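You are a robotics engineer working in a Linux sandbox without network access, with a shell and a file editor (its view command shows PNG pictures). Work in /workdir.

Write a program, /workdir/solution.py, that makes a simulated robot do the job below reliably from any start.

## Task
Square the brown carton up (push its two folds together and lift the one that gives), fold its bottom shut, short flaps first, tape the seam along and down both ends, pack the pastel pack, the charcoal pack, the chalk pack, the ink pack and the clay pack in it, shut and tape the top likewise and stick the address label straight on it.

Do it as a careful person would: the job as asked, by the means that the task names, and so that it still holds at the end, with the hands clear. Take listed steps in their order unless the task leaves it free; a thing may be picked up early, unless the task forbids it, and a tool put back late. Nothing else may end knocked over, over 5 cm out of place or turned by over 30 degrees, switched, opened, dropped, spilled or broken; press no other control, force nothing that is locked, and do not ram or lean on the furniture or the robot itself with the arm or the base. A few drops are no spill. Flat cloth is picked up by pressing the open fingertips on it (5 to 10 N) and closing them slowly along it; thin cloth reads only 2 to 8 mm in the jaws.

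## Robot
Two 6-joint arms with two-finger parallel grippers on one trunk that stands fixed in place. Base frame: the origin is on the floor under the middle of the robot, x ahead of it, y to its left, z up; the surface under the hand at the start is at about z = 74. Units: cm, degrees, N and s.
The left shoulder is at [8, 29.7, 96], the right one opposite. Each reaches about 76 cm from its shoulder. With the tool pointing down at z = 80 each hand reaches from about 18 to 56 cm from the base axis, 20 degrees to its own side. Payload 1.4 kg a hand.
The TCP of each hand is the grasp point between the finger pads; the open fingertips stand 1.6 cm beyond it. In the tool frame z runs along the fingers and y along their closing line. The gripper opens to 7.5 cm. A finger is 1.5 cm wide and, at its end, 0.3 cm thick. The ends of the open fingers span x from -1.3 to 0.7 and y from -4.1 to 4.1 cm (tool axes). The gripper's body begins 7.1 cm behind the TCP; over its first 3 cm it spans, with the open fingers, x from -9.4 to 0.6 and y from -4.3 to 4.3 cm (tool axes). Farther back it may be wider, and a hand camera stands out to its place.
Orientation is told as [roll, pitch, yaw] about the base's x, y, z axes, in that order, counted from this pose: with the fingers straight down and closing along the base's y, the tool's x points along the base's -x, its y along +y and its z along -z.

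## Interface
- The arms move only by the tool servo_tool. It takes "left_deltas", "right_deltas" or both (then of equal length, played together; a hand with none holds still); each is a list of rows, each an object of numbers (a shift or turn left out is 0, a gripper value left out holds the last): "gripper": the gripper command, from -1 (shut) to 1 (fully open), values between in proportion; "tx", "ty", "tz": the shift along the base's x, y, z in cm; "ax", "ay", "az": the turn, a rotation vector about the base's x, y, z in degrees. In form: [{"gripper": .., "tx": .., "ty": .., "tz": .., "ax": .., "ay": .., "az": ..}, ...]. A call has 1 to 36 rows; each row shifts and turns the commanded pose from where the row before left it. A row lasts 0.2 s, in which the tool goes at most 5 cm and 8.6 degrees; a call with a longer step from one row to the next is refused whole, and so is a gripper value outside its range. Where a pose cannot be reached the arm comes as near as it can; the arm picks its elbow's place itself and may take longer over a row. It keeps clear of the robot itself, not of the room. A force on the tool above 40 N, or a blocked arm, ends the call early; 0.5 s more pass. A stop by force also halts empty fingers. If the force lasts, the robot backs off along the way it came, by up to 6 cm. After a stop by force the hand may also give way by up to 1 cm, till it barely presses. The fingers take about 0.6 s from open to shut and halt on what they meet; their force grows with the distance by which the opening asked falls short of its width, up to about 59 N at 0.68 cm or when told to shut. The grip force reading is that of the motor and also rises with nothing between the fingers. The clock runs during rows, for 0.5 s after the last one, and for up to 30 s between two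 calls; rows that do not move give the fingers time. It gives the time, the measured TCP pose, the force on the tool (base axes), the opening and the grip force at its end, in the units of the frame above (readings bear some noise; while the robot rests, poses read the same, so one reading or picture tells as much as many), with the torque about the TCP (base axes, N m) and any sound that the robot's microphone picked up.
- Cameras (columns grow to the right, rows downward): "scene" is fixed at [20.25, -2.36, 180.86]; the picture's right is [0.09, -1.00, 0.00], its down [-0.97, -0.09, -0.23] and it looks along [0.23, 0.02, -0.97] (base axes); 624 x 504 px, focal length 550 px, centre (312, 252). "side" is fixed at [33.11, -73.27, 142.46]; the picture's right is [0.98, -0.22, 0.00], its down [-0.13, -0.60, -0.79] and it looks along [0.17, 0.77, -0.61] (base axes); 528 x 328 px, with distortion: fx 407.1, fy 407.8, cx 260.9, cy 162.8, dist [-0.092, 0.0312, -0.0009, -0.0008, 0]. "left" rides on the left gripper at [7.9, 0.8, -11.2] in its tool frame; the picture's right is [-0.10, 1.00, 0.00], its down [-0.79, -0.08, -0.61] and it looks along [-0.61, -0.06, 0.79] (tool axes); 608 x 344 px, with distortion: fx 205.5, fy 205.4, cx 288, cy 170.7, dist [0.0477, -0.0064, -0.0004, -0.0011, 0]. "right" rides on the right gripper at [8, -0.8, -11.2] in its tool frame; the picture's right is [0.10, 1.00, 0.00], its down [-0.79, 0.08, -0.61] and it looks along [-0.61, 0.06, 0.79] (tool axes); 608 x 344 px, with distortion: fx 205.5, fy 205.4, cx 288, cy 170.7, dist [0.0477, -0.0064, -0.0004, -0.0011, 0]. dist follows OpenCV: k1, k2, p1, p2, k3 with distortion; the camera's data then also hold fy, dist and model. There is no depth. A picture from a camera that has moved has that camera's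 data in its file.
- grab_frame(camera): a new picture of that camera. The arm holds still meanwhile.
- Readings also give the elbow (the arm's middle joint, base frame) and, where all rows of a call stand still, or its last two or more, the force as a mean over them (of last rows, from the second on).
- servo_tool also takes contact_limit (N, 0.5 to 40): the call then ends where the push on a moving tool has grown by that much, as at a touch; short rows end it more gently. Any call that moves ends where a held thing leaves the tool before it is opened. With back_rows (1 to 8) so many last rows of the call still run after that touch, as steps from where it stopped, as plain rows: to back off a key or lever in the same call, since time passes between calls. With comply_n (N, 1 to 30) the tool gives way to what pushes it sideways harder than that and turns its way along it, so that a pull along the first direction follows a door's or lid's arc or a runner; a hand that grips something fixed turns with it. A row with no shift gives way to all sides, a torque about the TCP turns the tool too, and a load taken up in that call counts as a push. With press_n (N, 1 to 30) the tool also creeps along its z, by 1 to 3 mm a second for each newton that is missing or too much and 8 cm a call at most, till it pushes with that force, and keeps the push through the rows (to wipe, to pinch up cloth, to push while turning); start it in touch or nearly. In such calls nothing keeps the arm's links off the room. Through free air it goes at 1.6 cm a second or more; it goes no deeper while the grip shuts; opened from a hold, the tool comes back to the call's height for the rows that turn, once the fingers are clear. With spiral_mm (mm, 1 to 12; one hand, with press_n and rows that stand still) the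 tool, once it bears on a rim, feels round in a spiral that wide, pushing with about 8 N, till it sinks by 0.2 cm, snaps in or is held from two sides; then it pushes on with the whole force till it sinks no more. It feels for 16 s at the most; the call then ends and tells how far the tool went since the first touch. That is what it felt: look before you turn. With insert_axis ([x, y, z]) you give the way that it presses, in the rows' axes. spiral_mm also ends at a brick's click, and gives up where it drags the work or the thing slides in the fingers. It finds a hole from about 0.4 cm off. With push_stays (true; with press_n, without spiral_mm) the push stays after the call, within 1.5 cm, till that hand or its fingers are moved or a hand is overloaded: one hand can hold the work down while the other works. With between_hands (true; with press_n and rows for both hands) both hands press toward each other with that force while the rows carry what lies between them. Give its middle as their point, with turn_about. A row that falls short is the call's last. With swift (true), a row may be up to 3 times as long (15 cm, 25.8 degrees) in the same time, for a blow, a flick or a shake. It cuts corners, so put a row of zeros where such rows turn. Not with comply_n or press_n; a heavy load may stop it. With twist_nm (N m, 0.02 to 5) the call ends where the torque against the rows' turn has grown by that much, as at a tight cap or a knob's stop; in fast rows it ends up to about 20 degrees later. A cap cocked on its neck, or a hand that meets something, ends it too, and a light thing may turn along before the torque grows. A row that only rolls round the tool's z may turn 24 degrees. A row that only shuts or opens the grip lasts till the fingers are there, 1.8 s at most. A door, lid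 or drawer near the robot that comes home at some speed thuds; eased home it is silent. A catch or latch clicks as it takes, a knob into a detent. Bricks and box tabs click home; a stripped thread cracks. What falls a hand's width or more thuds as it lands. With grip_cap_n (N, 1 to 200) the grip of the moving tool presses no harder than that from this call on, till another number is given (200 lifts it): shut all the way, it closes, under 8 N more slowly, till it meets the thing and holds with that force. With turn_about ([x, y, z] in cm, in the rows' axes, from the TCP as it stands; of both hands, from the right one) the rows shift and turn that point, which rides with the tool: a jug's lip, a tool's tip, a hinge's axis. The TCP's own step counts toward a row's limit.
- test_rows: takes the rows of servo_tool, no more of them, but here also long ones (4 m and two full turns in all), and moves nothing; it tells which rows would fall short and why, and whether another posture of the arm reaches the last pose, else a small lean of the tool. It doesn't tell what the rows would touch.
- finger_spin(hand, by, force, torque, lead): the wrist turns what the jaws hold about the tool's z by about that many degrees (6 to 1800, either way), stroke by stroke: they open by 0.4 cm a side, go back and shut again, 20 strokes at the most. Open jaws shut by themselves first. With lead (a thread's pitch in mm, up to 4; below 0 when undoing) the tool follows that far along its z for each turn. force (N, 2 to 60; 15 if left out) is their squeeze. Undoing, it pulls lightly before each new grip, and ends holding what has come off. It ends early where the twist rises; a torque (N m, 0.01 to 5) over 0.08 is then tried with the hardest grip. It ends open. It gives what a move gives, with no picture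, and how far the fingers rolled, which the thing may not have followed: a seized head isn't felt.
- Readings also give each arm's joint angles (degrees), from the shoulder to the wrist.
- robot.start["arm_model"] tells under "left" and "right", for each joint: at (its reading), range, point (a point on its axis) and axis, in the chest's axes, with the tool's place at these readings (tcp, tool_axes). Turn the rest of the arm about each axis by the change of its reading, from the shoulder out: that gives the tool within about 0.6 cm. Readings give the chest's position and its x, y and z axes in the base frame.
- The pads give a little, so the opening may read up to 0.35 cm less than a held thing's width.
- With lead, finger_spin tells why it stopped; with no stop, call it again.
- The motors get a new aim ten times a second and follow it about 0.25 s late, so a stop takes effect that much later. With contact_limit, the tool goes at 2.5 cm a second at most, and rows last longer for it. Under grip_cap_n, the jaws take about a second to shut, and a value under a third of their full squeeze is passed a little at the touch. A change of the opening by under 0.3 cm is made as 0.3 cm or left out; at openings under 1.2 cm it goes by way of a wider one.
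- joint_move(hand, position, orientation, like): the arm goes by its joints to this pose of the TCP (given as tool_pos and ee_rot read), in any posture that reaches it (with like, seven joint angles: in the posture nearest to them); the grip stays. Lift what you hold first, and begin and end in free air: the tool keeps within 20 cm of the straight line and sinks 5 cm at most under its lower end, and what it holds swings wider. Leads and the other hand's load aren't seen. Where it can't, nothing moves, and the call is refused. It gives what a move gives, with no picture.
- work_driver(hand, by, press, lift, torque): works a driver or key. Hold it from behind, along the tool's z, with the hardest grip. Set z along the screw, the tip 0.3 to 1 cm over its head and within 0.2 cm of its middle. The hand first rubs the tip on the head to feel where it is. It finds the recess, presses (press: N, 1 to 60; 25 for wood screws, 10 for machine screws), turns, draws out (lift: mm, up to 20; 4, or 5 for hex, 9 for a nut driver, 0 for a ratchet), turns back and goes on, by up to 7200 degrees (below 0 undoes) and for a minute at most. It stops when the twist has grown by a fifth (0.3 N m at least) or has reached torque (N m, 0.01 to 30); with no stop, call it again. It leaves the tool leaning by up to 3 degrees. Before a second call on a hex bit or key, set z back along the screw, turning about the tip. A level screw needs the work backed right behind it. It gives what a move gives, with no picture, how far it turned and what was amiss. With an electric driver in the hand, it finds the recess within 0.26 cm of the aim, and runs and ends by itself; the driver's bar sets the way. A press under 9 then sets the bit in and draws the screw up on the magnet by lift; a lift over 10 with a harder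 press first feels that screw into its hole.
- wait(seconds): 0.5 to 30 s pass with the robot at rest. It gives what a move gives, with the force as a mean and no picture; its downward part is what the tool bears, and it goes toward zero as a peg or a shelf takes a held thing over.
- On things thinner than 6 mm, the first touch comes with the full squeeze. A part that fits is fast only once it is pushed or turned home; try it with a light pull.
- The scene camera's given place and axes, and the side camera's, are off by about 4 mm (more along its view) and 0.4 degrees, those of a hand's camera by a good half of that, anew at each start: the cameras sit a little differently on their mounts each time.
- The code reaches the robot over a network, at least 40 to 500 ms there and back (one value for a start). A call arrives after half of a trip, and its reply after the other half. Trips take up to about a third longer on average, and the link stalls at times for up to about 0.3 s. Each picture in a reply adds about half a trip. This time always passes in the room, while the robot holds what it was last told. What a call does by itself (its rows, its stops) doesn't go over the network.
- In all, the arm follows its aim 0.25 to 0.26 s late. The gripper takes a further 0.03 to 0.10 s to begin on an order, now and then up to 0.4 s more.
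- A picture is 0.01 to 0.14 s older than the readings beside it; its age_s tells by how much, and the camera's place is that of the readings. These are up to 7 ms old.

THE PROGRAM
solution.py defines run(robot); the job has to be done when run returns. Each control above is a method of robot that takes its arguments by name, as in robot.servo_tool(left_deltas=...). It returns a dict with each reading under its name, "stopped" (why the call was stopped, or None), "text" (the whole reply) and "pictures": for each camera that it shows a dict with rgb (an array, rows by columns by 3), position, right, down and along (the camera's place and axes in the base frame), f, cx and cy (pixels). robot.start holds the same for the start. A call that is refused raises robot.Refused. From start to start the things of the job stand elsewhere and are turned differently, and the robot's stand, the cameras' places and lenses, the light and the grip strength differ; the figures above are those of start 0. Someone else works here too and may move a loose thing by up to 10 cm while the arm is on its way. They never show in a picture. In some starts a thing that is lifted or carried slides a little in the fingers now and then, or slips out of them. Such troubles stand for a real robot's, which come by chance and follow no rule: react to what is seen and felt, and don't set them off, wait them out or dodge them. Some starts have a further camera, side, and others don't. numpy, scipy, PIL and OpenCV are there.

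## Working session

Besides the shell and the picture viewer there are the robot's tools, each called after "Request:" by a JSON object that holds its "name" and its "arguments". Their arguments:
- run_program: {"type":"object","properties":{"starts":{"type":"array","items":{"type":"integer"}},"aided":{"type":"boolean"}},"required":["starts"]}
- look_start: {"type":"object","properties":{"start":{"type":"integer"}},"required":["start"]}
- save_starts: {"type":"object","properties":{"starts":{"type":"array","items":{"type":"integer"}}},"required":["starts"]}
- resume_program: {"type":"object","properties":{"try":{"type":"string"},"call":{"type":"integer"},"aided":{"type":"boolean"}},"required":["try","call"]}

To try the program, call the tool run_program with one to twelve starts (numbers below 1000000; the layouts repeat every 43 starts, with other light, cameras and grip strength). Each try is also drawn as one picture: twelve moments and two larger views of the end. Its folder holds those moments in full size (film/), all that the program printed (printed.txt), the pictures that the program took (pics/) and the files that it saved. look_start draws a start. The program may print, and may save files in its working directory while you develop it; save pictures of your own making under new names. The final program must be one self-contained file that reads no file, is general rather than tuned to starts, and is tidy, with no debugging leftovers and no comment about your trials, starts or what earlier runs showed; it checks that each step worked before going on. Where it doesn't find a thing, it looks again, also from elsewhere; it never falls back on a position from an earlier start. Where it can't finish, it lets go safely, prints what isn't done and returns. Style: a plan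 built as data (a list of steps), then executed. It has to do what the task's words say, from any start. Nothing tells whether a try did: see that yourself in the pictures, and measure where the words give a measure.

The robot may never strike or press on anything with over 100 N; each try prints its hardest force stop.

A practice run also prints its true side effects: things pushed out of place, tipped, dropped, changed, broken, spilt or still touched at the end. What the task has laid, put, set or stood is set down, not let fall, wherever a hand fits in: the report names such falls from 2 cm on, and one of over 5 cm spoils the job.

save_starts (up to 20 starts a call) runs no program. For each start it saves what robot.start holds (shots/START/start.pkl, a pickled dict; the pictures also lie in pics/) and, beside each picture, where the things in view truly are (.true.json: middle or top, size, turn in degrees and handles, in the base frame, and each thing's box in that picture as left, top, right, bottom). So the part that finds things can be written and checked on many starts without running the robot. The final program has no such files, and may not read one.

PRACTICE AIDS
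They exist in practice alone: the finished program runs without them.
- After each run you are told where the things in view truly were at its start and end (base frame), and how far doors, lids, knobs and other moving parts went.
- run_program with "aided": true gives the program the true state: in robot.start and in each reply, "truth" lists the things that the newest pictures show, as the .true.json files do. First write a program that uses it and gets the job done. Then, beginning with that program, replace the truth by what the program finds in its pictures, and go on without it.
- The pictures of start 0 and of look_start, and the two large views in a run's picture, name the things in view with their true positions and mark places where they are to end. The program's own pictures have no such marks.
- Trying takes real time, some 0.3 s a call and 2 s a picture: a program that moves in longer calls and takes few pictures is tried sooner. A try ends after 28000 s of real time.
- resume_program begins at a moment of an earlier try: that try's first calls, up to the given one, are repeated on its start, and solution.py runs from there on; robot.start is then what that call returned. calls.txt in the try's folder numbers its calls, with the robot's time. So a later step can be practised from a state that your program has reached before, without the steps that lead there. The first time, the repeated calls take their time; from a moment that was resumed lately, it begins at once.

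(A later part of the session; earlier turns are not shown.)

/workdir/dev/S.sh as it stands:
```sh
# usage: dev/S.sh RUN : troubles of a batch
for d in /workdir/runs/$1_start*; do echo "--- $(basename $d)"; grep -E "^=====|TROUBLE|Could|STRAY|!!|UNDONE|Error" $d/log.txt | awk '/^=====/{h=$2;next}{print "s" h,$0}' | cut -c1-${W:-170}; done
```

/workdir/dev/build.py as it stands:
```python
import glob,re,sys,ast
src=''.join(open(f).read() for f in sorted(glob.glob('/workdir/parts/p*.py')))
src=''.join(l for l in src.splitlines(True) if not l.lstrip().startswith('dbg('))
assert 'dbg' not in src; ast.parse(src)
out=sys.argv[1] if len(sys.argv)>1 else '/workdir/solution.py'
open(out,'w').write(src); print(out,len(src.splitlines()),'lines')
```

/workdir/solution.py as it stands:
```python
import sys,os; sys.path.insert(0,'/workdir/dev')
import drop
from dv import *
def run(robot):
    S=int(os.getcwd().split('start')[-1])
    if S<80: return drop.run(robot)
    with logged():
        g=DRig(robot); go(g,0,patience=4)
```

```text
truly, at the start (base frame, cm): brown carton middle [41.6, 5.3, 74.2], turned -80.0 degrees; pastel pack middle [29.8, 34.6, 75.2], turned -113.0 degrees; brown carton inside top [37.2, 4.5, 81.8], turned -80.0 degrees; charcoal pack middle [45.8, 36.0, 75.1], turned -137.0 degrees; chalk pack middle [44.2, 25.3, 75.4], turned -110.0 degrees; ink pack middle [55.3, 30.8, 76.0], turned 15.0 degrees; clay pack middle [58.5, 20.0, 75.2], turned 50.0 degrees; address label middle [63.5, -19.7, 81.5], turned -94.0 degrees; brown carton back bottom flap middle [35.6, -11.1, 75.1], turned to 0.0 degrees (shut 90.0, open 0.0); brown carton front bottom flap middle [32.8, 3.7, 74.2], turned to 0.0 degrees (shut 90.0, open 0.0); brown carton left bottom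 flap middle [32.6, 7.2, 74.8], turned to 0.0 degrees (shut 90.0, open 0.0); brown carton back wall middle [44.3, -9.5, 75.1], turned to 178.0 degrees (shut 90.0, open 0.0); brown carton left wall middle [40.9, 8.7, 74.8], turned to 2.0 degrees (shut 90.0, open 0.0); brown carton back top flap middle [53.0, -7.8, 75.1], turned to 0.0 degrees (shut 90.0, open 0.0); brown carton left top flap middle [49.3, 10.3, 74.8], turned to 0.0 degrees (shut 90.0, open 0.0); brown carton front top flap middle [50.3, 6.9, 74.2], turned to 0.0 degrees (shut 90.0, open 0.0)
truly, at the end (base frame, cm): brown carton middle [41.6, 5.3, 74.2], turned -80.0 degrees; pastel pack middle [29.8, 34.6, 75.2], turned -113.0 degrees; brown carton inside top [37.2, 4.5, 81.8], turned -80.0 degrees; charcoal pack middle [45.8, 36.0, 75.1], turned -137.0 degrees; chalk pack middle [44.2, 25.3, 75.4], turned -110.0 degrees; ink pack middle [55.3, 30.8, 76.0], turned 15.0 degrees; clay pack middle [58.5, 20.0, 75.2], turned 50.0 degrees; address label middle [63.5, -19.7, 81.5], turned -94.0 degrees; red tape gun middle [30.8, -38.2, 76.9], turned 46.0 degrees; yellow t-shirt middle [48.1, -52.8, 77.2], its own corners (two of the hem, then the upper outer ends) [[48.9, -64.4, 74.2], [51.4, -50.5, 74.1], [43.4, -51.8, 74.1], [50.9, -56.8, 76.3]], the middle of its top edge [47.1, -60.8, 77.8], 20% lying open; brown carton right bottom flap middle [36.6, -14.5, 74.4], turned to -0.0 degrees (shut 90.0, open 0.0); brown carton left bottom flap middle [32.6, 7.2, 74.8], turned to 0.0 degrees (shut 90.0, open 0.0); brown carton front bottom flap middle [32.8, 3.7, 74.2], turned to 0.0 degrees (shut 90.0, open 0.0); brown carton back bottom flap middle [35.6, -11.1, 75.1], turned to 0.0 degrees (shut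 90.0, open 0.0); brown carton left wall middle [40.9, 8.7, 74.8], turned to 2.0 degrees (shut 90.0, open 0.0); brown carton back wall middle [44.3, -9.5, 75.1], turned to 178.0 degrees (shut 90.0, open 0.0)
truly, parts that move: brown carton back bottom flap turns from 90 (shut) to 0 (open) degrees: 0 at the start, 0 to 0 on the way, 0 at the end; brown carton front bottom flap turns from 90 (shut) to 0 (open) degrees: 0 at the start, 0 to 0 on the way, 0 at the end; brown carton left bottom flap turns from 90 (shut) to 0 (open) degrees: 0 at the start, 0 to 0 on the way, 0 at the end; brown carton back wall turns from 90 (shut) to 0 (open) degrees: 178 at the start, 178 to 178 on the way, 178 at the end; brown carton left wall turns from 90 (shut) to 0 (open) degrees: 2 at the start, 2 to 2 on the way, 2 at the end; brown carton back top flap turns from 90 (shut) to 0 (open) degrees: 0 at the start, 0 to 0 on the way, 0 at the end; brown carton left top flap turns from 90 (shut) to 0 (open) degrees: 0 at the start, 0 to 0 on the way, 0 at the end; brown carton front top flap turns from 90 (shut) to 0 (open) degrees: 0 at the start, 0 to 0 on the way, 0 at the end

start 51: the program ran to its end; ended at 132 s after 68 calls; force stops 0; side effects: none; picture: runs/147_start51/film.png
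truly, at the start (base frame, cm): brown carton middle [33.0, 4.7, 74.2], turned -102.0 degrees; pastel pack middle [28.2, 24.6, 75.2], turned 88.0 degrees; brown carton inside top [28.6, 5.7, 81.8], turned -102.0 degrees; charcoal pack middle [24.1, 35.2, 75.1], turned 13.0 degrees; chalk pack middle [41.5, 24.2, 75.4], turned 131.0 degrees; ink pack middle [42.1, 35.1, 76.0], turned 126.0 degrees; clay pack middle [54.6, 28.8, 75.2], turned 15.0 degrees; address label middle [64.5, -21.6, 81.5], turned -66.0 degrees; brown carton front bottom flap middle [24.3, 6.6, 74.2], turned to 0.0 degrees (shut 90.0, open 0.0); brown carton left bottom flap middle [25.4, 9.9, 74.8], turned to 0.0 degrees (shut 90.0, open 0.0); brown carton left wall middle [33.7, 8.2, 74.8], turned to 2.0 degrees (shut 90.0, open 0.0); brown carton back bottom flap middle [21.2, -8.1, 75.1], turned to 0.0 degrees (shut 90.0, open 0.0); brown carton back wall middle [29.9, -9.9, 75.1], turned to 178.0 degrees (shut 90.0, open 0.0); brown carton front top flap middle [41.7, 2.9, 74.2], turned to 0.0 degrees (shut 90.0, open 0.0); brown carton left top flap middle [42.0, 6.4, 74.8], turned to 0.0 degrees (shut 90.0, open 0.0); brown carton back top flap middle [38.6, -11.8, 75.1], turned to 0.0 degrees (shut 90.0, open 0.0)
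truly, at the end (base frame, cm): brown carton middle [26.0, 6.1, 74.2], turned -114.0 degrees; pastel pack middle [28.2, 24.6, 75.2], turned 88.0 degrees; brown carton inside top [21.9, 7.9, 81.8], turned -114.0 degrees; charcoal pack middle [24.1, 35.2, 75.1], turned 13.0 degrees; chalk pack middle [41.5, 24.2, 75.4], turned 131.0 degrees; ink pack middle [42.1, 35.1, 76.0], turned 126.0 degrees; clay pack middle [54.6, 28.8, 75.2], turned 15.0 degrees; address label middle [64.5, -21.6, 81.5], turned -66.0 degrees; brown carton left bottom flap middle [19.7, 12.8, 74.8], turned to 0.3 degrees (shut 90.0, open 0.0); brown carton front bottom flap middle [17.9, 9.8, 74.2], turned to 0.1 degrees (shut 90.0, open 0.0); brown carton back bottom flap middle [11.8, -3.9, 75.1], turned to 0.2 degrees (shut 90.0, open 0.0); brown carton left wall middle [27.4, 9.3, 74.8], turned to 2.0 degrees (shut 90.0, open 0.0); brown carton back wall middle [19.9, -7.6, 75.1], turned to 178.0 degrees (shut 90.0, open 0.0); brown carton left top flap middle [35.2, 5.9, 74.9], turned to -0.6 degrees (shut 90.0, open 0.0); brown carton front top flap middle [34.1, 2.5, 74.2], turned to 0.6 degrees (shut 90.0, open 0.0); red tape gun middle [33.6, -28.4, 76.7], turned -19.0 degrees
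truly, parts that move: brown carton front bottom flap turns from 90 (shut) to 0 (open) degrees: 0 at the start, 0 to 0.3 on the way, 0.1 at the end; brown carton left bottom flap turns from 90 (shut) to 0 (open) degrees: 0 at the start, 0 to 0.3 on the way, 0.3 at the end; brown carton left wall turns from 90 (shut) to 0 (open) degrees: 2 at the start, 2 to 2 on the way, 2 at the end; brown carton back bottom flap turns from 90 (shut) to 0 (open) degrees: 0 at the start, 0 to 0.2 on the way, 0.2 at the end; brown carton back wall turns from 90 (shut) to 0 (open) degrees: 178 at the start, 178 to 178 on the way, 178 at the end; brown carton front top flap turns from 90 (shut) to 0 (open) degrees: 0 at the start, 0 to 0.6 on the way, 0.6 at the end; brown carton left top flap turns from 90 (shut) to 0 (open) degrees: 0 at the start, -0.6 to 0 on the way, -0.6 at the end; brown carton back top flap turns from 90 (shut) to 0 (open) degrees: 0 at the start, 0 to 0.3 on the way, 0 at the end

start 53: the program ran to its end; ended at 92 s after 44 calls; force stops 0; side effects: parcel gun on the floor; picture: runs/147_start53/film.png
truly, at the start (base frame, cm): brown carton middle [50.5, 10.5, 74.2], turned -90.0 degrees; pastel pack middle [45.5, 27.9, 75.2], turned -41.0 degrees; brown carton inside top [46.0, 10.5, 81.8], turned -90.0 degrees; charcoal pack middle [39.3, 36.5, 75.1], turned 92.0 degrees; chalk pack middle [70.9, 8.3, 75.4], turned -44.0 degrees; ink pack middle [67.8, 23.8, 76.0], turned 157.0 degrees; clay pack middle [72.0, 36.3, 75.2], turned 91.0 degrees; address label middle [74.5, -16.0, 81.5], turned -90.0 degrees; brown carton back bottom flap middle [41.6, -4.5, 75.1], turned to 0.0 degrees (shut 90.0, open 0.0); brown carton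 left bottom flap middle [42.0, 14.0, 74.8], turned to 0.0 degrees (shut 90.0, open 0.0); brown carton front bottom flap middle [41.6, 10.5, 74.2], turned to 0.0 degrees (shut 90.0, open 0.0); brown carton left wall middle [50.5, 14.0, 74.8], turned to 2.0 degrees (shut 90.0, open 0.0); brown carton back wall middle [50.5, -4.5, 75.1], turned to 178.0 degrees (shut 90.0, open 0.0); brown carton left top flap middle [59.0, 14.0, 74.8], turned to 0.0 degrees (shut 90.0, open 0.0); brown carton front top flap middle [59.4, 10.5, 74.2], turned to 0.0 degrees (shut 90.0, open 0.0); brown carton back top flap middle [59.4, -4.5, 75.1], turned to 0.0 degrees (shut 90.0, open 0.0)
truly, at the end (base frame, cm): brown carton middle [50.5, 10.7, 74.2], turned -90.0 degrees; pastel pack middle [45.5, 27.9, 75.2], turned -41.0 degrees; brown carton inside top [46.0, 10.6, 81.8], turned -90.0 degrees; charcoal pack middle [39.3, 36.5, 75.1], turned 92.0 degrees; chalk pack middle [70.9, 8.3, 75.4], turned -44.0 degrees; ink pack middle [67.8, 23.8, 76.0], turned 157.0 degrees; clay pack middle [72.0, 36.3, 75.2], turned 91.0 degrees; address label middle [74.5, -16.0, 81.5], turned -90.0 degrees; brown carton left bottom flap middle [41.9, 14.1, 74.8], turned to 0.0 degrees (shut 90.0, open 0.0); brown carton front bottom flap middle [41.6, 10.6, 74.2], turned to 0.0 degrees (shut 90.0, open 0.0); brown carton back bottom flap middle [41.6, -4.4, 75.1], turned to 0.0 degrees (shut 90.0, open 0.0); brown carton back wall middle [50.5, -4.3, 75.1], turned to 178.0 degrees (shut 90.0, open 0.0)
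truly, parts that move: brown carton back bottom flap turns from 90 (shut) to 0 (open) degrees: 0 at the start, 0 to 0 on the way, 0 at the end; brown carton left bottom flap turns from 90 (shut) to 0 (open) degrees: 0 at the start, 0 to 0 on the way, 0 at the end; brown carton front bottom flap turns from 90 (shut) to 0 (open) degrees: 0 at the start, 0 to 0 on the way, 0 at the end; brown carton left wall turns from 90 (shut) to 0 (open) degrees: 2 at the start, 2 to 2 on the way, 2 at the end; brown carton back wall turns from 90 (shut) to 0 (open) degrees: 178 at the start, 178 to 178 on the way, 178 at the end; brown carton left top flap turns from 90 (shut) to 0 (open) degrees: 0 at the start, 0 to 0 on the way, 0 at the end; brown carton front top flap turns from 90 (shut) to 0 (open) degrees: 0 at the start, 0 to 0 on the way, 0 at the end; brown carton back top flap turns from 90 (shut) to 0 (open) degrees: 0 at the start, 0 to 0 on the way, 0 at the end
```

```bash
cd /workdir; bash dev/S.sh 147 2>&1 | tail -80; python3 dev/ts.py 147 2>&1 | tail -30
```

```text
--- 147_start101
s16    !! [359] stopped in row 1 (left hand): the held thing left the tool; the commanded pose is now the measured one
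s16 TROUBLE [359] Failed pack:262 > stow:227 > travel:360
s16 Could not pack the pastel pack: the move was stopped: stopped in row 1 (left hand): the held thing left the tool; the commanded pose is now the measured one
s31 UNDONE []
--- 147_start102
s31 UNDONE []
--- 147_start103
s31 UNDONE []
--- 147_start104
s25    !! [594] stopped in row 8 (right hand): the held thing left the tool; the commanded pose is now the measured one
s25 TROUBLE [594] Failed tape:372 > fetch_gun:196 > take_gun:124 > line:281 > follow:278 > play:238
s25 Could not tape the top: the move was stopped: stopped in row 8 (right hand): the held thing left the tool; the commanded pose is now the measured one
s31 UNDONE []
--- 147_start105
s4    !! [48] stopped in row 5 (right hand): the held thing left the tool; the commanded pose is now the measured one
s4 TROUBLE [48] Failed turn_gun:202 > rest_gun:184 > put_gun:129 > travel:360
s4 Could not lay the gun ready: the move was stopped: stopped in row 5 (right hand): the held thing left the tool; the commanded pose is now the measured one
s31 UNDONE []
--- 147_start106
s31 UNDONE []
--- 147_start107
s31 UNDONE []
--- 147_start111
s31 UNDONE []
--- 147_start112
s31 UNDONE []
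--- 147_start49
--- 147_start51
srecover TROUBLE [51] Failed rest_gun:182 > take_gun:119
srecover Could not rest: the fingers missed the gun's handle
srecover TROUBLE [62] Failed rest_gun:182 > take_gun:119
srecover Could not rest: the fingers missed the gun's handle
--- 147_start53
147_start101  bottom sight 0.7 1.3 1.1 1.3 1.4    wall -0.4          top -1.7          mid -1.4          -1.3          -1.7          []
147_start101  top    sight -0.3 -1.8 -0.4 -0.3 -0.2 wall  0.3       S  top  0.9          mid  1.3           0.9           0.3          []
147_start102  bottom sight -1.5 -1.5 -1.7 -1.7 -1.5 wall  1.7          top  1.7          mid  1.9           1.7           1.1          []
147_start102  top    sight -1.6 -1.4 -1.8 -1.6 -1.6 wall  1.3       S  top  1.6          mid  1.7           1.4           1.1          []
147_start103  bottom sight -0.4 None -0.4 -0.4 -0.2 wall  0.8          top  0.6          mid  1.0           0.7           0.2          []
147_start103  top    sight -0.2 -0.1 -0.2 -0.2 -0.1 wall  0.1       S  top  0.2          mid  0.6           0.5           0.0          []
147_start104  bottom sight 1.7 1.9 1.6 1.4 1.5    wall -1.3          top -1.6          mid -1.5          -1.6          -2.0          []
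147_start104  top    sight 0.6 0.6 0.3 0.3 0.4    wall -0.9       S  top -0.6          mid -0.4          -0.4          -0.7          []
147_start105  bottom sight -1.1 -0.6 -1.1 -1.1 -1.3 wall  1.1          top  0.7          mid  1.1           1.2           0.7          []
147_start105  top    sight -2.0 -1.8 -2.0 -2.3 -2.2 wall  1.7       S  top  1.5          mid  1.9           2.0           1.8          []
147_start106  bottom sight -1.3 -1.0 -1.3 -1.3 -1.1 wall  1.3          top  1.3          mid  1.5           1.4           1.4          []
147_start106  top    sight -1.2 -0.8 -1.2 -1.2 -1.1 wall  1.1       S  top  1.1          mid  1.4           1.2           1.0          []
147_start107  bottom sight 0.4 0.6 0.4 0.4 0.4    wall -0.3          top -0.5          mid -0.2          -0.2          -0.6          []
147_start107  top    sight -0.7 -0.4 -0.5 -0.6 -0.7 wall  0.2       S  top  0.3          mid  0.7           0.6           0.2          []
147_start111  bottom sight -1.0 -1.3 -1.2 -1.6 -1.5 wall  1.2          top  1.1          mid  1.5           1.3           1.2          []
147_start111  top    sight -1.3 -1.2 -1.3 -1.7 -1.8 wall  1.3       S  top  1.0          mid  1.3           1.3           1.0          []
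147_start112  bottom sight -1.0 None -1.1 -1.0 -0.8 wall  1.1          top  1.2          mid  1.4           1.4           1.1          []
147_start112  top    sight -1.0 -0.8 -1.1 -0.9 -0.7 wall  0.9       S  top  0.8          mid  1.2           1.0           0.7          []
```

```bash
cd /workdir; python3 dev/build.py; python3 dev/lint.py solution.py; wc solution.py; cat dev/S.sh; cat dev/lint.py | head -60
```

```text
/workdir/solution.py 2557 lines
unused def run
unused attr back 29
longest line 159 over 140: 27
  2557  16462 127171 solution.py
# usage: dev/S.sh RUN : troubles of a batch
for d in /workdir/runs/$1_start*; do echo "--- $(basename $d)"; grep -E "^=====|TROUBLE|Could|STRAY|!!|UNDONE|Error" $d/log.txt | awk '/^=====/{h=$2;next}{print "s" h,$0}' | cut -c1-${W:-170}; done
import ast,sys
src=open(sys.argv[1]).read(); t=ast.parse(src)
loads={n.id for n in ast.walk(t) if isinstance(n,ast.Name) and isinstance(n.ctx,ast.Load)}
attrs={n.attr for n in ast.walk(t) if isinstance(n,ast.Attribute) and isinstance(n.ctx,ast.Load)}
for n in t.body:
    if isinstance(n,(ast.Import,ast.ImportFrom)):
        for a in n.names:
            if (a.asname or a.name) not in loads: print('unused import',a.name)
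    elif isinstance(n,(ast.FunctionDef,ast.ClassDef)):
        if n.name not in loads: print('unused def',n.name)
    elif isinstance(n,ast.Assign):
        for m in ast.walk(n):
            if isinstance(m,ast.Name) and isinstance(m.ctx,ast.Store) and m.id not in loads: print('unused const',m.id)
for c in ast.walk(t):
    if isinstance(c,ast.ClassDef):
        for f in c.body:
            if isinstance(f,ast.FunctionDef) and f.name not in attrs and not f.name.startswith('__'): print('unused method',c.name,f.name)
    if isinstance(c,ast.Attribute) and isinstance(c.ctx,ast.Store) and c.attr not in attrs: print('unused attr',c.attr,c.lineno)
    if isinstance(c,ast.FunctionDef):
        L={n.id for n in ast.walk(c) if isinstance(n,ast.Name) and isinstance(n.ctx,ast.Load)}
        for n in ast.walk(c):
            if isinstance(n,ast.Name) and isinstance(n.ctx,ast.Store) and n.id not in L and n.id!='_': print('unused local',c.name,n.id,n.lineno)
        for a in c.args.args:
            if a.arg not in L and a.arg!='self': print('unused arg',c.name,a.arg)
print('longest line',max(map(len,src.splitlines())), 'over 140:',sum(len(l)>140 for l in src.splitlines()))
```

```bash
cd /workdir; sed -n 1,520p solution.py
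```

```text
"""Squares up, tapes, packs, shuts and labels the brown carton.

Lengths are in cm, angles in degrees and forces in N, in the robot's base frame.
A pose is a pair (point, rotation matrix).
"""
import re
from contextlib import suppress
from functools import partial
from itertools import product, repeat

import cv2
import numpy as np
from scipy.ndimage import distance_transform_edt, map_coordinates
from scipy.optimize import minimize
from scipy.spatial.transform import Rotation

X, Y, Z = np.eye(3)
DOWN = np.diag([-1.0, 1.0, -1.0])
SIDE = {"left": 1, "right": -1}
UNMOVED = (np.zeros(3), np.eye(3))
TABLE = 74.0


class Failed(Exception):
    """A step did not work. It tells how many steps back the work has to be taken up again."""

    def __init__(self, words, back=0):
        super().__init__(words)
        self.back = back


def vec(*values):
    return np.array(values, float)


def norm(v):
    return np.linalg.norm(v, axis=-1)


def unit(v):
    return v / norm(v)[..., None]


def sin(degrees):
    return np.sin(np.radians(degrees))


def cos(degrees):
    return np.cos(np.radians(degrees))


def heading(v):
    return np.degrees(np.arctan2(v[..., 1], v[..., 0]))


def wrap(degrees, period=360):
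    return (degrees + period / 2) % period - period / 2


def turn(axis, degrees):
    return Rotation.from_rotvec(np.multiply.outer(np.radians(degrees), unit(axis))).as_matrix()


def turn_between(a, b):
    return Rotation.from_matrix(b @ a.T).as_rotvec(degrees=True)


def frame(z, x):
    """The rotation whose z axis is z and whose x axis is nearest to x."""
    z = unit(z)
    y = unit(np.cross(z, x))
    return np.stack([np.cross(y, z), y, z], -1)


def at_height(point, z):
    return vec(point[0], point[1], z)


def shifted(pose, by):
    return pose[0] + by, pose[1]


def backed(pose, by):
    """The pose drawn back along its fingers."""
    return pose[0] - by * pose[1][:, 2], pose[1]


def compose(outer, inner):
    return outer[0] + outer[1] @ inner[0], outer[1] @ inner[1]


def undo(pose):
    return -pose[0] @ pose[1], pose[1].T


def placing(spot, point, rotation):
    """The pose that puts a spot given in tool axes on a point."""
    return point - rotation @ spot, rotation


# ---------------------------------------------------------------- the arms

UPPER_ARM, FOREARM, WRIST, HAND, HAND_OFFSET, ELBOW_KINK = 26.4, 25.22, 7.4, 16.63, 4.4, 13.76
JOINT_LOW, JOINT_HIGH = vec(-148, -88, 27, -88, 2, -118), vec(173, 118, 175, 88, 178, 118)
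JOINT_STIFFNESS = vec(80, 80, 80, 10, 10, 10) * 100
OPEN, NO_LOAD, GUN_SAG, OUT_OF_REACH = 7.5, np.zeros((0, 4)), 5, "out of reach"


def arm_base(hand):
    return vec(6, 30 * SIDE[hand], 96)


def forward(hand, q):
    """Tool point, tool axes and the chain shoulder, elbow, wrist, hand for joint angles (..., 6)."""
    s = SIDE[hand]
    q1, q2, q3, q4, q5, q6 = (q[..., i, None] for i in range(6))
    out = cos(q1) * X - s * sin(q1) * Y
    side = np.cross(Z, out)
    shoulder = arm_base(hand) + 2 * out
    elbow = shoulder + UPPER_ARM * (sin(q2) * out + cos(q2) * Z)
    wrist = elbow + FOREARM * (sin(q2 + q3 - ELBOW_KINK) * out + cos(q2 + q3 - ELBOW_KINK) * Z)
    link = sin(q2 + q3 + q4) * out + cos(q2 + q3 + q4) * Z
    root = wrist + WRIST * link
    z = sin(q5) * link - s * cos(q5) * side
    across = sin(q5) * side + s * cos(q5) * link
    y = cos(q6) * across - s * sin(q6) * np.cross(z, across)
    x = np.cross(y, z)
    return root + HAND * z + HAND_OFFSET * x, np.stack([x, y, z], -1), (shoulder, elbow, wrist, root)


def inverse(hand, point, rotation):
    """Joint angles for poses, and their margin in degrees; an arm near full stretch has little margin, too."""
    s = SIDE[hand]
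    x, y, z = (rotation[..., i] for i in range(3))
    d = point - HAND * z - HAND_OFFSET * x - arm_base(hand)
    out = unit(d * (1, 1, 0))
    side = np.cross(Z, out)
    swing = np.degrees(np.arcsin(np.clip((z * side).sum(-1), -1, 1)))
    pitch = np.degrees(np.arctan2(-z[..., 2], (z * out).sum(-1)))
    link = cos(pitch)[..., None] * out - sin(pitch)[..., None] * Z
    u, v = (d * out).sum(-1) - 2 - WRIST * cos(pitch), d[..., 2] + WRIST * sin(pitch)
    span = np.hypot(u, v)
    bend = np.degrees(np.arccos(np.clip((span ** 2 - UPPER_ARM ** 2 - FOREARM ** 2) / (2 * UPPER_ARM * FOREARM), -1, cos(14.5))))
    q2 = np.degrees(np.arctan2(u, v) - np.arctan2(FOREARM * sin(bend), UPPER_ARM + FOREARM * cos(bend)))
    q3 = bend + ELBOW_KINK
    across = cos(swing)[..., None] * side - sin(swing)[..., None] * link
    roll = np.degrees(np.arctan2((np.cross(across, y) * z).sum(-1), (across * y).sum(-1)))
    q = np.stack([-s * heading(d), q2, q3, pitch - q2 - q3 + 90, 90 + s * swing, -s * roll], -1)
    slack = UPPER_ARM + FOREARM - span
    return q, np.minimum(np.minimum(q - JOINT_LOW, JOINT_HIGH - q).min(-1), 2.5 * (slack - 0.4))


def stacked(poses):
    return np.array([pose[0] for pose in poses]), np.array([pose[1] for pose in poses])


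def truly(hand, q, errors):
    """The pose of an arm that reads these joint angles, given the errors of its six joints and of its place."""
    return shifted(forward(hand, q + errors[:6]), errors[6:])


def told(hand, points, rotations, errors):
    """The joint angles that an arm with these errors reads at true poses."""
    return inverse(hand, points - errors[6:], rotations)[0] - errors[:6]


def commands(hand, poses, errors):
    """What to ask of an arm with these errors; at a joint's limit, the tool's turn gives way."""
    points, rotations = stacked(poses)
    for _ in range(3):
        q = np.clip(told(hand, points, rotations, errors), JOINT_LOW + 1, JOINT_HIGH - 1)
        rotations = truly(hand, q, errors)[1]
    return list(zip(*forward(hand, q)[:2]))


def pushing(hand, pose, spot, force):
    """The aim with which the soft joints bring a spot of the tool to bear with this force at this pose."""
    q = inverse(hand, *pose)[0]
    point, rotation, _ = forward(hand, q + np.vstack([np.zeros(6), 0.01 * np.eye(6)]))
    spots = point + rotation @ spot
    torque = (spots[1:] - spots[0]) @ force / np.radians(0.01)
    return forward(hand, np.clip(q + np.degrees(torque / JOINT_STIFFNESS), JOINT_LOW + 1, JOINT_HIGH - 1))[:2]


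def bearing(hand, spot, point, rotation, force):
    """The aim with which a spot of the tool bears on a point with this force."""
    return pushing(hand, placing(spot, point, rotation), spot, force)


def hand_balls(width):
    """Balls (x, y, z, radius) in tool axes that fill the gripper and its camera."""
    finger = [(-0.3, 0.2, 1.0, 0.6), (-0.6, 0.3, -0.8, 1.0), (-2.2, 0.3, -1.0, 0.7), (-0.8, 0.7, -3.2, 1.3),
              (-3.8, 0.5, -3.4, 1.2), (-1.0, 0.9, -5.8, 1.5), (-4.0, 0.8, -5.8, 1.5), (-6.6, 0.6, -6.0, 1.3)]
    balls = [(x, s * (y + width / 2), z, r) for x, y, z, r in finger for s in (-1, 1)]
    balls += [(x, y, -8.8, 1.8) for x in (-1.2, -4.4, -7.6) for y in (-3, 0, 3)]
    balls += [(-4.4, 0, -12.5, 3.3), (1.5, 0, -12, 1.0), (4.5, 0, -12, 1.0), (8.5, 0, -12.2, 2.0)]
    return np.array(balls)


def arm_balls(hand, q, balls):
    """Centres (..., n, 3) and radii (n) of the balls of a whole arm."""
    point, rotation, (shoulder, elbow, wrist, root) = forward(hand, q)
    motor = root + 5.2 * np.cross(unit(root - wrist), unit(np.cross(Z, wrist - arm_base(hand))))
    links = [elbow + f * (wrist - elbow) for f in (0, 0.25, 0.5, 0.75, 1)] + [root, motor, (shoulder + elbow) / 2]
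    tool = point[..., None, :] + balls[:, :3] @ np.swapaxes(rotation, -1, -2)
    return np.concatenate([np.stack(links, -2), tool], -2), np.r_[5, 4, 3.6, 3.6, 4, 4, 3.4, 4.5, balls[:, 3]]


def block(centre, half, rotation=np.eye(3)):
    return vec(*centre), rotation, vec(*half)


def block_distance(solid, points):
    centre, rotation, half = solid
    d = np.abs((points - centre) @ rotation) - half
    return norm(np.maximum(d, 0)) + np.minimum(d.max(-1), 0)


BODY = {"body plate": block((-4, 0, 82.5), (20.5, 45, 3.7)), "body mast": block((-4.4, 0, 130), (2.5, 2.5, 45)),
        **{f"body {hand}": block(arm_base(hand) - 4 * Z, (5, 4.5, 7.2)) for hand in SIDE}}


def body_gap(hand, q, balls):
    """The least gap between an arm and the robot's body, or between its hand and its own upper arm."""
    centres, radii = arm_balls(hand, q, balls)
    shoulder, elbow = (point[..., None, :] for point in forward(hand, q)[2][:2])
    tool = centres[..., -len(balls):, :] - shoulder
    share = np.clip((tool * (elbow - shoulder)).sum(-1, keepdims=True) / UPPER_ARM ** 2, 0, 1)
    gaps = [block_distance(solid, centres) - radii for solid in BODY.values()]
    return np.concatenate(gaps + [norm(tool - share * (elbow - shoulder)) - balls[:, 3] - 3.3], -1).min(-1)


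def part_way(a, b, share):
    return a[0] + share * (b[0] - a[0]), Rotation.from_rotvec(share * turn_between(a[1], b[1]), degrees=True).as_matrix() @ a[1]


def paced(hand, way):
    """A pose for each row of a way through four sets of joint angles, slower at its ends."""
    f = np.linspace(0, 3, 241)
    q = np.array([np.interp(f, range(4), joint) for joint in way.T]).T
    points, rotations, _ = forward(hand, q)
    spins = Rotation.from_matrix(rotations[1:] @ np.swapaxes(rotations[:-1], 1, 2)).magnitude()
    rows = np.max([norm(np.diff(points, axis=0)) / 4.6, np.degrees(spins) / 8, np.abs(np.diff(q, axis=0)).max(1) / 10], 0)
    rows = np.r_[0, np.cumsum(rows * np.interp(f[1:], (0, 0.3, 2.6, 3), (1.6, 1, 1, 1.8)) + 1e-6)]
    marks = np.interp(np.linspace(0, rows[-1], int(rows[-1]) + 2)[1:], rows, f)
    return list(zip(*forward(hand, np.array([np.interp(marks, range(4), joint) for joint in way.T]).T)[:2]))


class Rig:
    """Moves the arms, and knows what they must keep clear of."""

    def __init__(self, robot):
        self.robot, self.reading, self.sounds = robot, robot.start, ""
        self.adrift = set()
        self.errors = dict.fromkeys(SIDE, np.zeros(9))
        self.aim, self.asked = ({hand: self.read_pose(hand) for hand in SIDE} for _ in range(2))
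        self.held, self.load = dict.fromkeys(SIDE), dict.fromkeys(SIDE, NO_LOAD)
        self.solids = {"table": block((80, 0, TABLE - 5), (70, 120, 5)), **BODY}
        self.random = np.random.default_rng(0)

    def read_pose(self, hand):
        rotation = Rotation.from_euler("xyz", self.reading[hand + "_ee_rot"], degrees=True).as_matrix()
        return vec(*self.reading[hand + "_tool_pos"]), rotation @ DOWN

    def corrected(self, hand, pose):
        return truly(hand, inverse(hand, *pose)[0], self.errors[hand])

    def pose(self, hand):
        return self.corrected(hand, self.read_pose(hand))

    def spot(self, hand, spot):
        point, rotation = self.pose(hand)
        return point + rotation @ spot

    def width(self, hand):
        return self.reading[hand + "_width"]

    def force(self, hand):
        return vec(*self.reading[hand + "_force"])

    def hold(self, hand, name, balls=NO_LOAD):
        """Keeps what a hand carries, and its bulk as balls in tool axes."""
        self.held[hand], self.load[hand] = name, balls

    def call(self, control, **arguments):
        reply = getattr(self.robot, control)(**arguments)
        self.sounds += "".join(line for line in reply["text"].splitlines() if "heard" in line)
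        if "left_tool_pos" in reply:
            self.reading = reply
        return reply

    def wait(self, seconds):
        self.call("wait", seconds=seconds)

    def rows(self, hand, path):
        """The rows that lead a hand through poses, and what it has been asked after none, one and more of them."""
        rows, asked = [], [self.asked[hand]]
        for pose in commands(hand, path, self.errors[hand]):
            shift, spin = pose[0] - asked[-1][0], turn_between(asked[-1][1], pose[1])
            share = 1 / max(1, norm(shift) / 4.95, norm(spin) / 8.5)
            rows.append(dict(zip(("tx", "ty", "tz", "ax", "ay", "az"), (share * np.r_[shift, spin]).round(4).tolist())))
            asked.append(part_way(asked[-1], pose, share))
        return rows, asked

    def play(self, paths, widths=None, hold=0, may_stop=False, **options):
        """Runs the hands through lists of poses, a row each. Where they may stop, it tells why they did.

        A hand goes on where it grazes the edge of its reach, and where a thing that it only pushed leaves its open fingers.
        """
        count, done, lost = max(len(path) for path in paths.values()) + hold, 0, 0
        paths = {hand: path + path[-1:] * (count - len(path)) for hand, path in paths.items()}
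        while done < count:
            parts = {hand: self.rows(hand, path[done:done + 36]) for hand, path in paths.items()}
            for hand, width in (widths or {}).items():
                parts[hand][0][0]["gripper"] = float(np.clip(2 * width / OPEN - 1, -1, 1))
            reply = self.call("servo_tool", **{hand + "_deltas": rows for hand, (rows, _) in parts.items()}, **options)
            short = re.search(r"(left|right) hand out of reach.*?row (\d+):.*?short by ([\d.]+) cm and ([\d.]+)", reply["text"])
            played, stop = int(short[2]) if short else min(36, count - done), reply["stopped"]
            done += played
            for hand, (_, asked) in parts.items():
                self.aim[hand], self.asked[hand] = paths[hand][done - 1], asked[played]
            if stop:
                self.take_up()
            elif short:
                hand, lost = short[1], lost + float(short[3]) + float(short[4]) / 5 + 0.2
                self.adrift.add(hand)
                if lost > 3 or "other arm" in short[0]:
                    stop, self.asked[hand] = OUT_OF_REACH, parts[hand][1][played - 1]
                    self.aim[hand] = self.corrected(hand, self.asked[hand])
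            if stop:
                gone = re.search(r"row (\d+) \((left|right) hand\): the held thing left", stop)
                if gone and not self.held[gone[2]] and self.width(gone[2]) > 1:
                    done -= max(played - int(gone[1]), 1)
                elif may_stop:
                    return stop
                else:
                    raise Failed(f"the move was stopped: {stop}")
        return None

    def take_up(self):
        """Goes on from where the hands are read to be, as the robot does after a stop."""
        for hand in SIDE:
            self.aim[hand], self.asked[hand] = self.pose(hand), self.read_pose(hand)
            self.adrift.add(hand)

    def strayed(self, hand):
        """Whether a hand is farther from what it was asked than its load explains."""
        (point, rotation), asked = self.read_pose(hand), self.asked[hand]
        return max(norm(point - asked[0]), norm(turn_between(rotation, asked[1])) / 2.5) > (11 if self.held[hand] == "gun" else 3.8)

    def in_free_air(self, hand):
        return self.clearance(hand, inverse(hand, *stacked([self.aim[hand], self.pose(hand)]))[0]).min() > 2

    def rejoin(self, hand):
        """Gives a hand that was stopped, has fallen short or has strayed a known command again, if it is in free air."""
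        if (hand in self.adrift or self.strayed(hand)) and self.in_free_air(hand):
            pose = self.read_pose(hand) if self.strayed(hand) else self.asked[hand]
            with suppress(self.robot.Refused):
                self.call("joint_move", hand=hand, position=pose[0].tolist(), like=self.reading[hand + "_joint angles"],
                          orientation=Rotation.from_matrix(pose[1] @ DOWN).as_euler("xyz", degrees=True).tolist())
                self.aim[hand], self.asked[hand] = self.corrected(hand, pose), pose
                self.adrift.discard(hand)

    def follow(self, ways, speed=3.0, spin=7.0, **options):
        """Moves the hands together on straight lines through lists of poses."""
        paths = {hand: [self.aim[hand]] for hand in ways}
        for goals in zip(*ways.values()):
            count = 1
            for hand, goal in zip(ways, goals):
                last = paths[hand][-1]
                joints = np.abs(inverse(hand, *goal)[0] - inverse(hand, *last)[0]).max()
                count = max(count, norm(goal[0] - last[0]) / speed, norm(turn_between(last[1], goal[1])) / spin, joints / 9)
            for hand, goal in zip(ways, goals):
                last = paths[hand][-1]
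                paths[hand] += [part_way(last, goal, share) for share in np.linspace(0, 1, int(count + 1.9999))[1:]]
        return self.play({hand: path[1:] for hand, path in paths.items()}, **options)

    def line(self, hand, *poses, width=None, **options):
        return self.follow({hand: poses}, widths=None if width is None else {hand: width}, **options)

    def shift(self, hand, by, **options):
        return self.line(hand, shifted(self.aim[hand], by), **options)

    def grip(self, hand, width, **options):
        if self.line(hand, self.aim[hand], width=width, hold=3, may_stop=True, **options):
            self.wait(0.5)

    def settle(self, hand, point, within=0.2, tries=2):
        """Takes out what friction and load leave between the tool and a point."""
        for _ in range(tries):
            error = point - self.pose(hand)[0]
            if norm(error) > within:
                self.shift(hand, np.clip(error, -3, 3), hold=1, may_stop=True)

    def gaps(self, hand, q, width=None, ignore=(), other=True):
        """The gaps between an arm, with its load, and each of the solids, the robot's body and the other arm."""
        balls = np.vstack([hand_balls(self.width(hand) if width is None else width), self.load[hand]])
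        centres, radii = arm_balls(hand, q, balls)
        if self.held[hand] == "gun":
            load = slice(-len(self.load[hand]), None)
            centres, radii = np.concatenate([centres, centres[..., load, :] - GUN_SAG * Z], -2), np.r_[radii, radii[load]]
        gaps = [(block_distance(solid, centres) - radii).min(-1) for name, solid in self.solids.items()
                if not name.startswith(ignore)]
        gaps.append(body_gap(hand, told(hand, *forward(hand, q)[:2], self.errors[hand]), balls[:len(hand_balls(0))]) - 0.7)
        if other:
            far = "right" if hand == "left" else "left"
            balls = np.vstack([hand_balls(self.width(far)), self.load[far]])
            others, sizes = arm_balls(far, inverse(far, *self.pose(far))[0], balls)
            squares = (centres ** 2).sum(-1)[..., None] + (others ** 2).sum(-1) - 2 * centres @ others.T
            gaps.append((np.sqrt(np.maximum(squares, 0)) - radii[:, None] - sizes).min((-1, -2)) - 3.5)
        return np.array(gaps)

    def clearance(self, *arm, **options):
        return self.gaps(*arm, **options).min(0)

    def route(self, hand, goal, width):
        """Joint angles through which an arm gets to a pose with room to spare."""
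        (start, _), (end, margin) = inverse(hand, *self.aim[hand]), inverse(hand, *goal)
        if margin < 0:
            raise Failed(f"the {hand} arm cannot reach {goal[0].round()}")
        ends = self.gaps(hand, np.array([[start, end]]), width) - 0.3
        f = np.linspace(0, 1, 25)
        wanted = np.minimum(3, np.minimum(ends[..., :1] + 8 * f, ends[..., 1:] + 8 * (1 - f)))
        mix = np.array([np.interp(f, (0, 1 / 3, 2 / 3, 1), row) for row in np.eye(4)]).T
        best = straight = start + np.linspace(0, 1, 4)[:, None] * (end - start)
        cost, short, shortenings = np.inf, np.inf, 0
        for spread in (0, 10, 15, 25, 25, 15, 30, 10, 20, 10, 30, 10, 5):
            ways = best + np.zeros((60 if spread else 1, 1, 1))
            if short < 0.2:
                ways, spread = ways[:30] + self.random.uniform(0, 0.6, (30, 4, 6)) * (straight - best), 3
                shortenings += 1
            ways[:, 1:3] += spread * self.random.normal(size=(len(ways), 1, 6)) * (0.7, 1, 1, 1, 1, 0.5)
            ways[:, 1:3] += spread * self.random.normal(size=(len(ways), 2, 6)) * 0.4
            ways[:, 1:3] = np.clip(ways[:, 1:3], JOINT_LOW + (5, 60, 32, 2, 8, 0), JOINT_HIGH - (5, 5, 4, 2, 8, 0))
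            ways[:, 1:3, 2] = np.maximum(ways[:, 1:3, 2], 75 - ways[:, 1:3, 1])
            lack = np.maximum(wanted - self.gaps(hand, mix @ ways, width), 0).max((0, -1))
            costs = 500 * np.maximum(lack, 0.15) + norm(np.diff(ways, axis=1)).sum(-1)
            if costs.min() < cost:
                best, cost, short = ways[costs.argmin()], costs.min(), lack[costs.argmin()]
            if short < 0.2 and (shortenings == 4 or abs(best - straight).max() < 10):
                break
        if short > 2:
            raise Failed(f"the {hand} arm finds no free way to {goal[0].round()}")
        return best

    def travel(self, hand, goal, width=None, hold=0):
        """Moves a hand through free air, round what is in the way."""
        for _ in range(3):
            self.rejoin(hand)
            way = self.route(hand, goal, None if width is None else max(width, self.width(hand)))
            stop = self.play({hand: paced(hand, way)}, None if width is None else {hand: width}, hold, may_stop=True)
            if not stop and self.strayed(hand):
                stop = OUT_OF_REACH if self.in_free_air(hand) else f"the {hand} hand is held up"
            if stop != OUT_OF_REACH:
                break
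        if stop:
            raise Failed(f"the move was stopped: {stop}")
        self.rejoin(hand)


# ---------------------------------------------------------------- pictures

# Hues as (log red/green, log blue/green), counted from the blue mat's.
HUES = {
    "mat": [(0, 0), (0.08, -0.03), (-0.06, 0.04)],
    "grey": [(0.24, -0.17), (0.32, -0.25)],
    "brown": [(0.48, -0.48), (0.56, -0.58)],
    "orange": [(0.7, -0.72), (0.82, -0.95), (0.92, -1.3)],
    "yellow": [(0.42, -0.9), (0.5, -1.3)],
    "red": [(0.72, -0.3), (1.0, -0.34), (1.35, -0.5)],
    "green": [(0.05, -0.42), (-0.15, -0.56), (-0.35, -0.72)],
    "blue": [(0.1, 0.17), (0, 0.3), (-0.12, 0.45)],
}
COLOURS = list(HUES) + ["dark", "white", "hidden"]
HIDDEN = COLOURS.index("hidden")
MAT_TONE = vec(-0.25, 0.16, 4.7)
CORNERS = np.array([(x, y, z) for x in (-1, 1) for y in (-1, 1) for z in (-1, 1)])


def colour_map(rgb):
    """For each pixel, its place in COLOURS."""
    log = np.log(cv2.GaussianBlur(rgb.astype(np.float32), (0, 0), 0.6) + 4)
    tone = np.stack([log[..., 0] - log[..., 1], log[..., 2] - log[..., 1], log.mean(-1)], -1)
    mat = (norm(tone[..., :2] - MAT_TONE[:2]) < 0.2) & (tone[..., 2] > 3.8)
    tone -= np.median(tone[mat], 0) if mat.sum() > 3000 else MAT_TONE
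    colours = np.argmin([np.min([np.hypot(tone[..., 0] - a, tone[..., 1] - b) for a, b in hues], 0) for hues in HUES.values()], 0)
    mat = (norm(tone[..., :2]) < 0.1).astype(np.float32)
    light = tone[..., 2] - cv2.blur(mat * tone[..., 2], (51, 51)) / (cv2.blur(mat, (51, 51)) + 0.02)
    grey = colours == COLOURS.index("grey")
    colours[grey & (light < -0.3)] = COLOURS.index("dark")
    colours[grey & (light > 0.3)] = COLOURS.index("white")
    return colours.astype(np.uint8)


def colour_weights(other, **weights):
    return np.array([weights.get(name, 0 if name == "hidden" else other) for name in COLOURS], np.float32)


def corners(solid):
    centre, rotation, half = solid
    return centre + (CORNERS * half) @ rotation.T


def hand_parts(pose, width):
    """The fingers and the gripper's body as convex sets of points."""
    finger = np.array([(x, y, z) for z, wide, thick in ((1.8, 1.2, 0.5), (-4.5, 7, 2.4), (-7.1, 9, 2.4))
                       for x in (0.9, -wide) for y in (width / 2 - 0.15, width / 2 + thick)])
    body = corners(block((-4.4, 0, -8.6), (5.2, 5.5, 1.7)))
    return [pose[0] + part @ pose[1].T for part in (finger, finger * (1, -1, 1), body)]


def descend(cost, starts, steps):
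    """The values of least cost that are found downhill from the four best starts."""
    def refine(values, scale):
        simplex = values + scale * np.vstack([np.zeros(len(steps)), np.diag(steps)])
        return minimize(cost, values, method="Nelder-Mead", options=dict(initial_simplex=simplex, xatol=0.1 * scale, fatol=1e9)).x

    best = min((refine(values, 1) for values in sorted((vec(*start) for start in starts), key=cost)[:4]), key=cost)
    return refine(refine(best, 0.5), 0.25)
```

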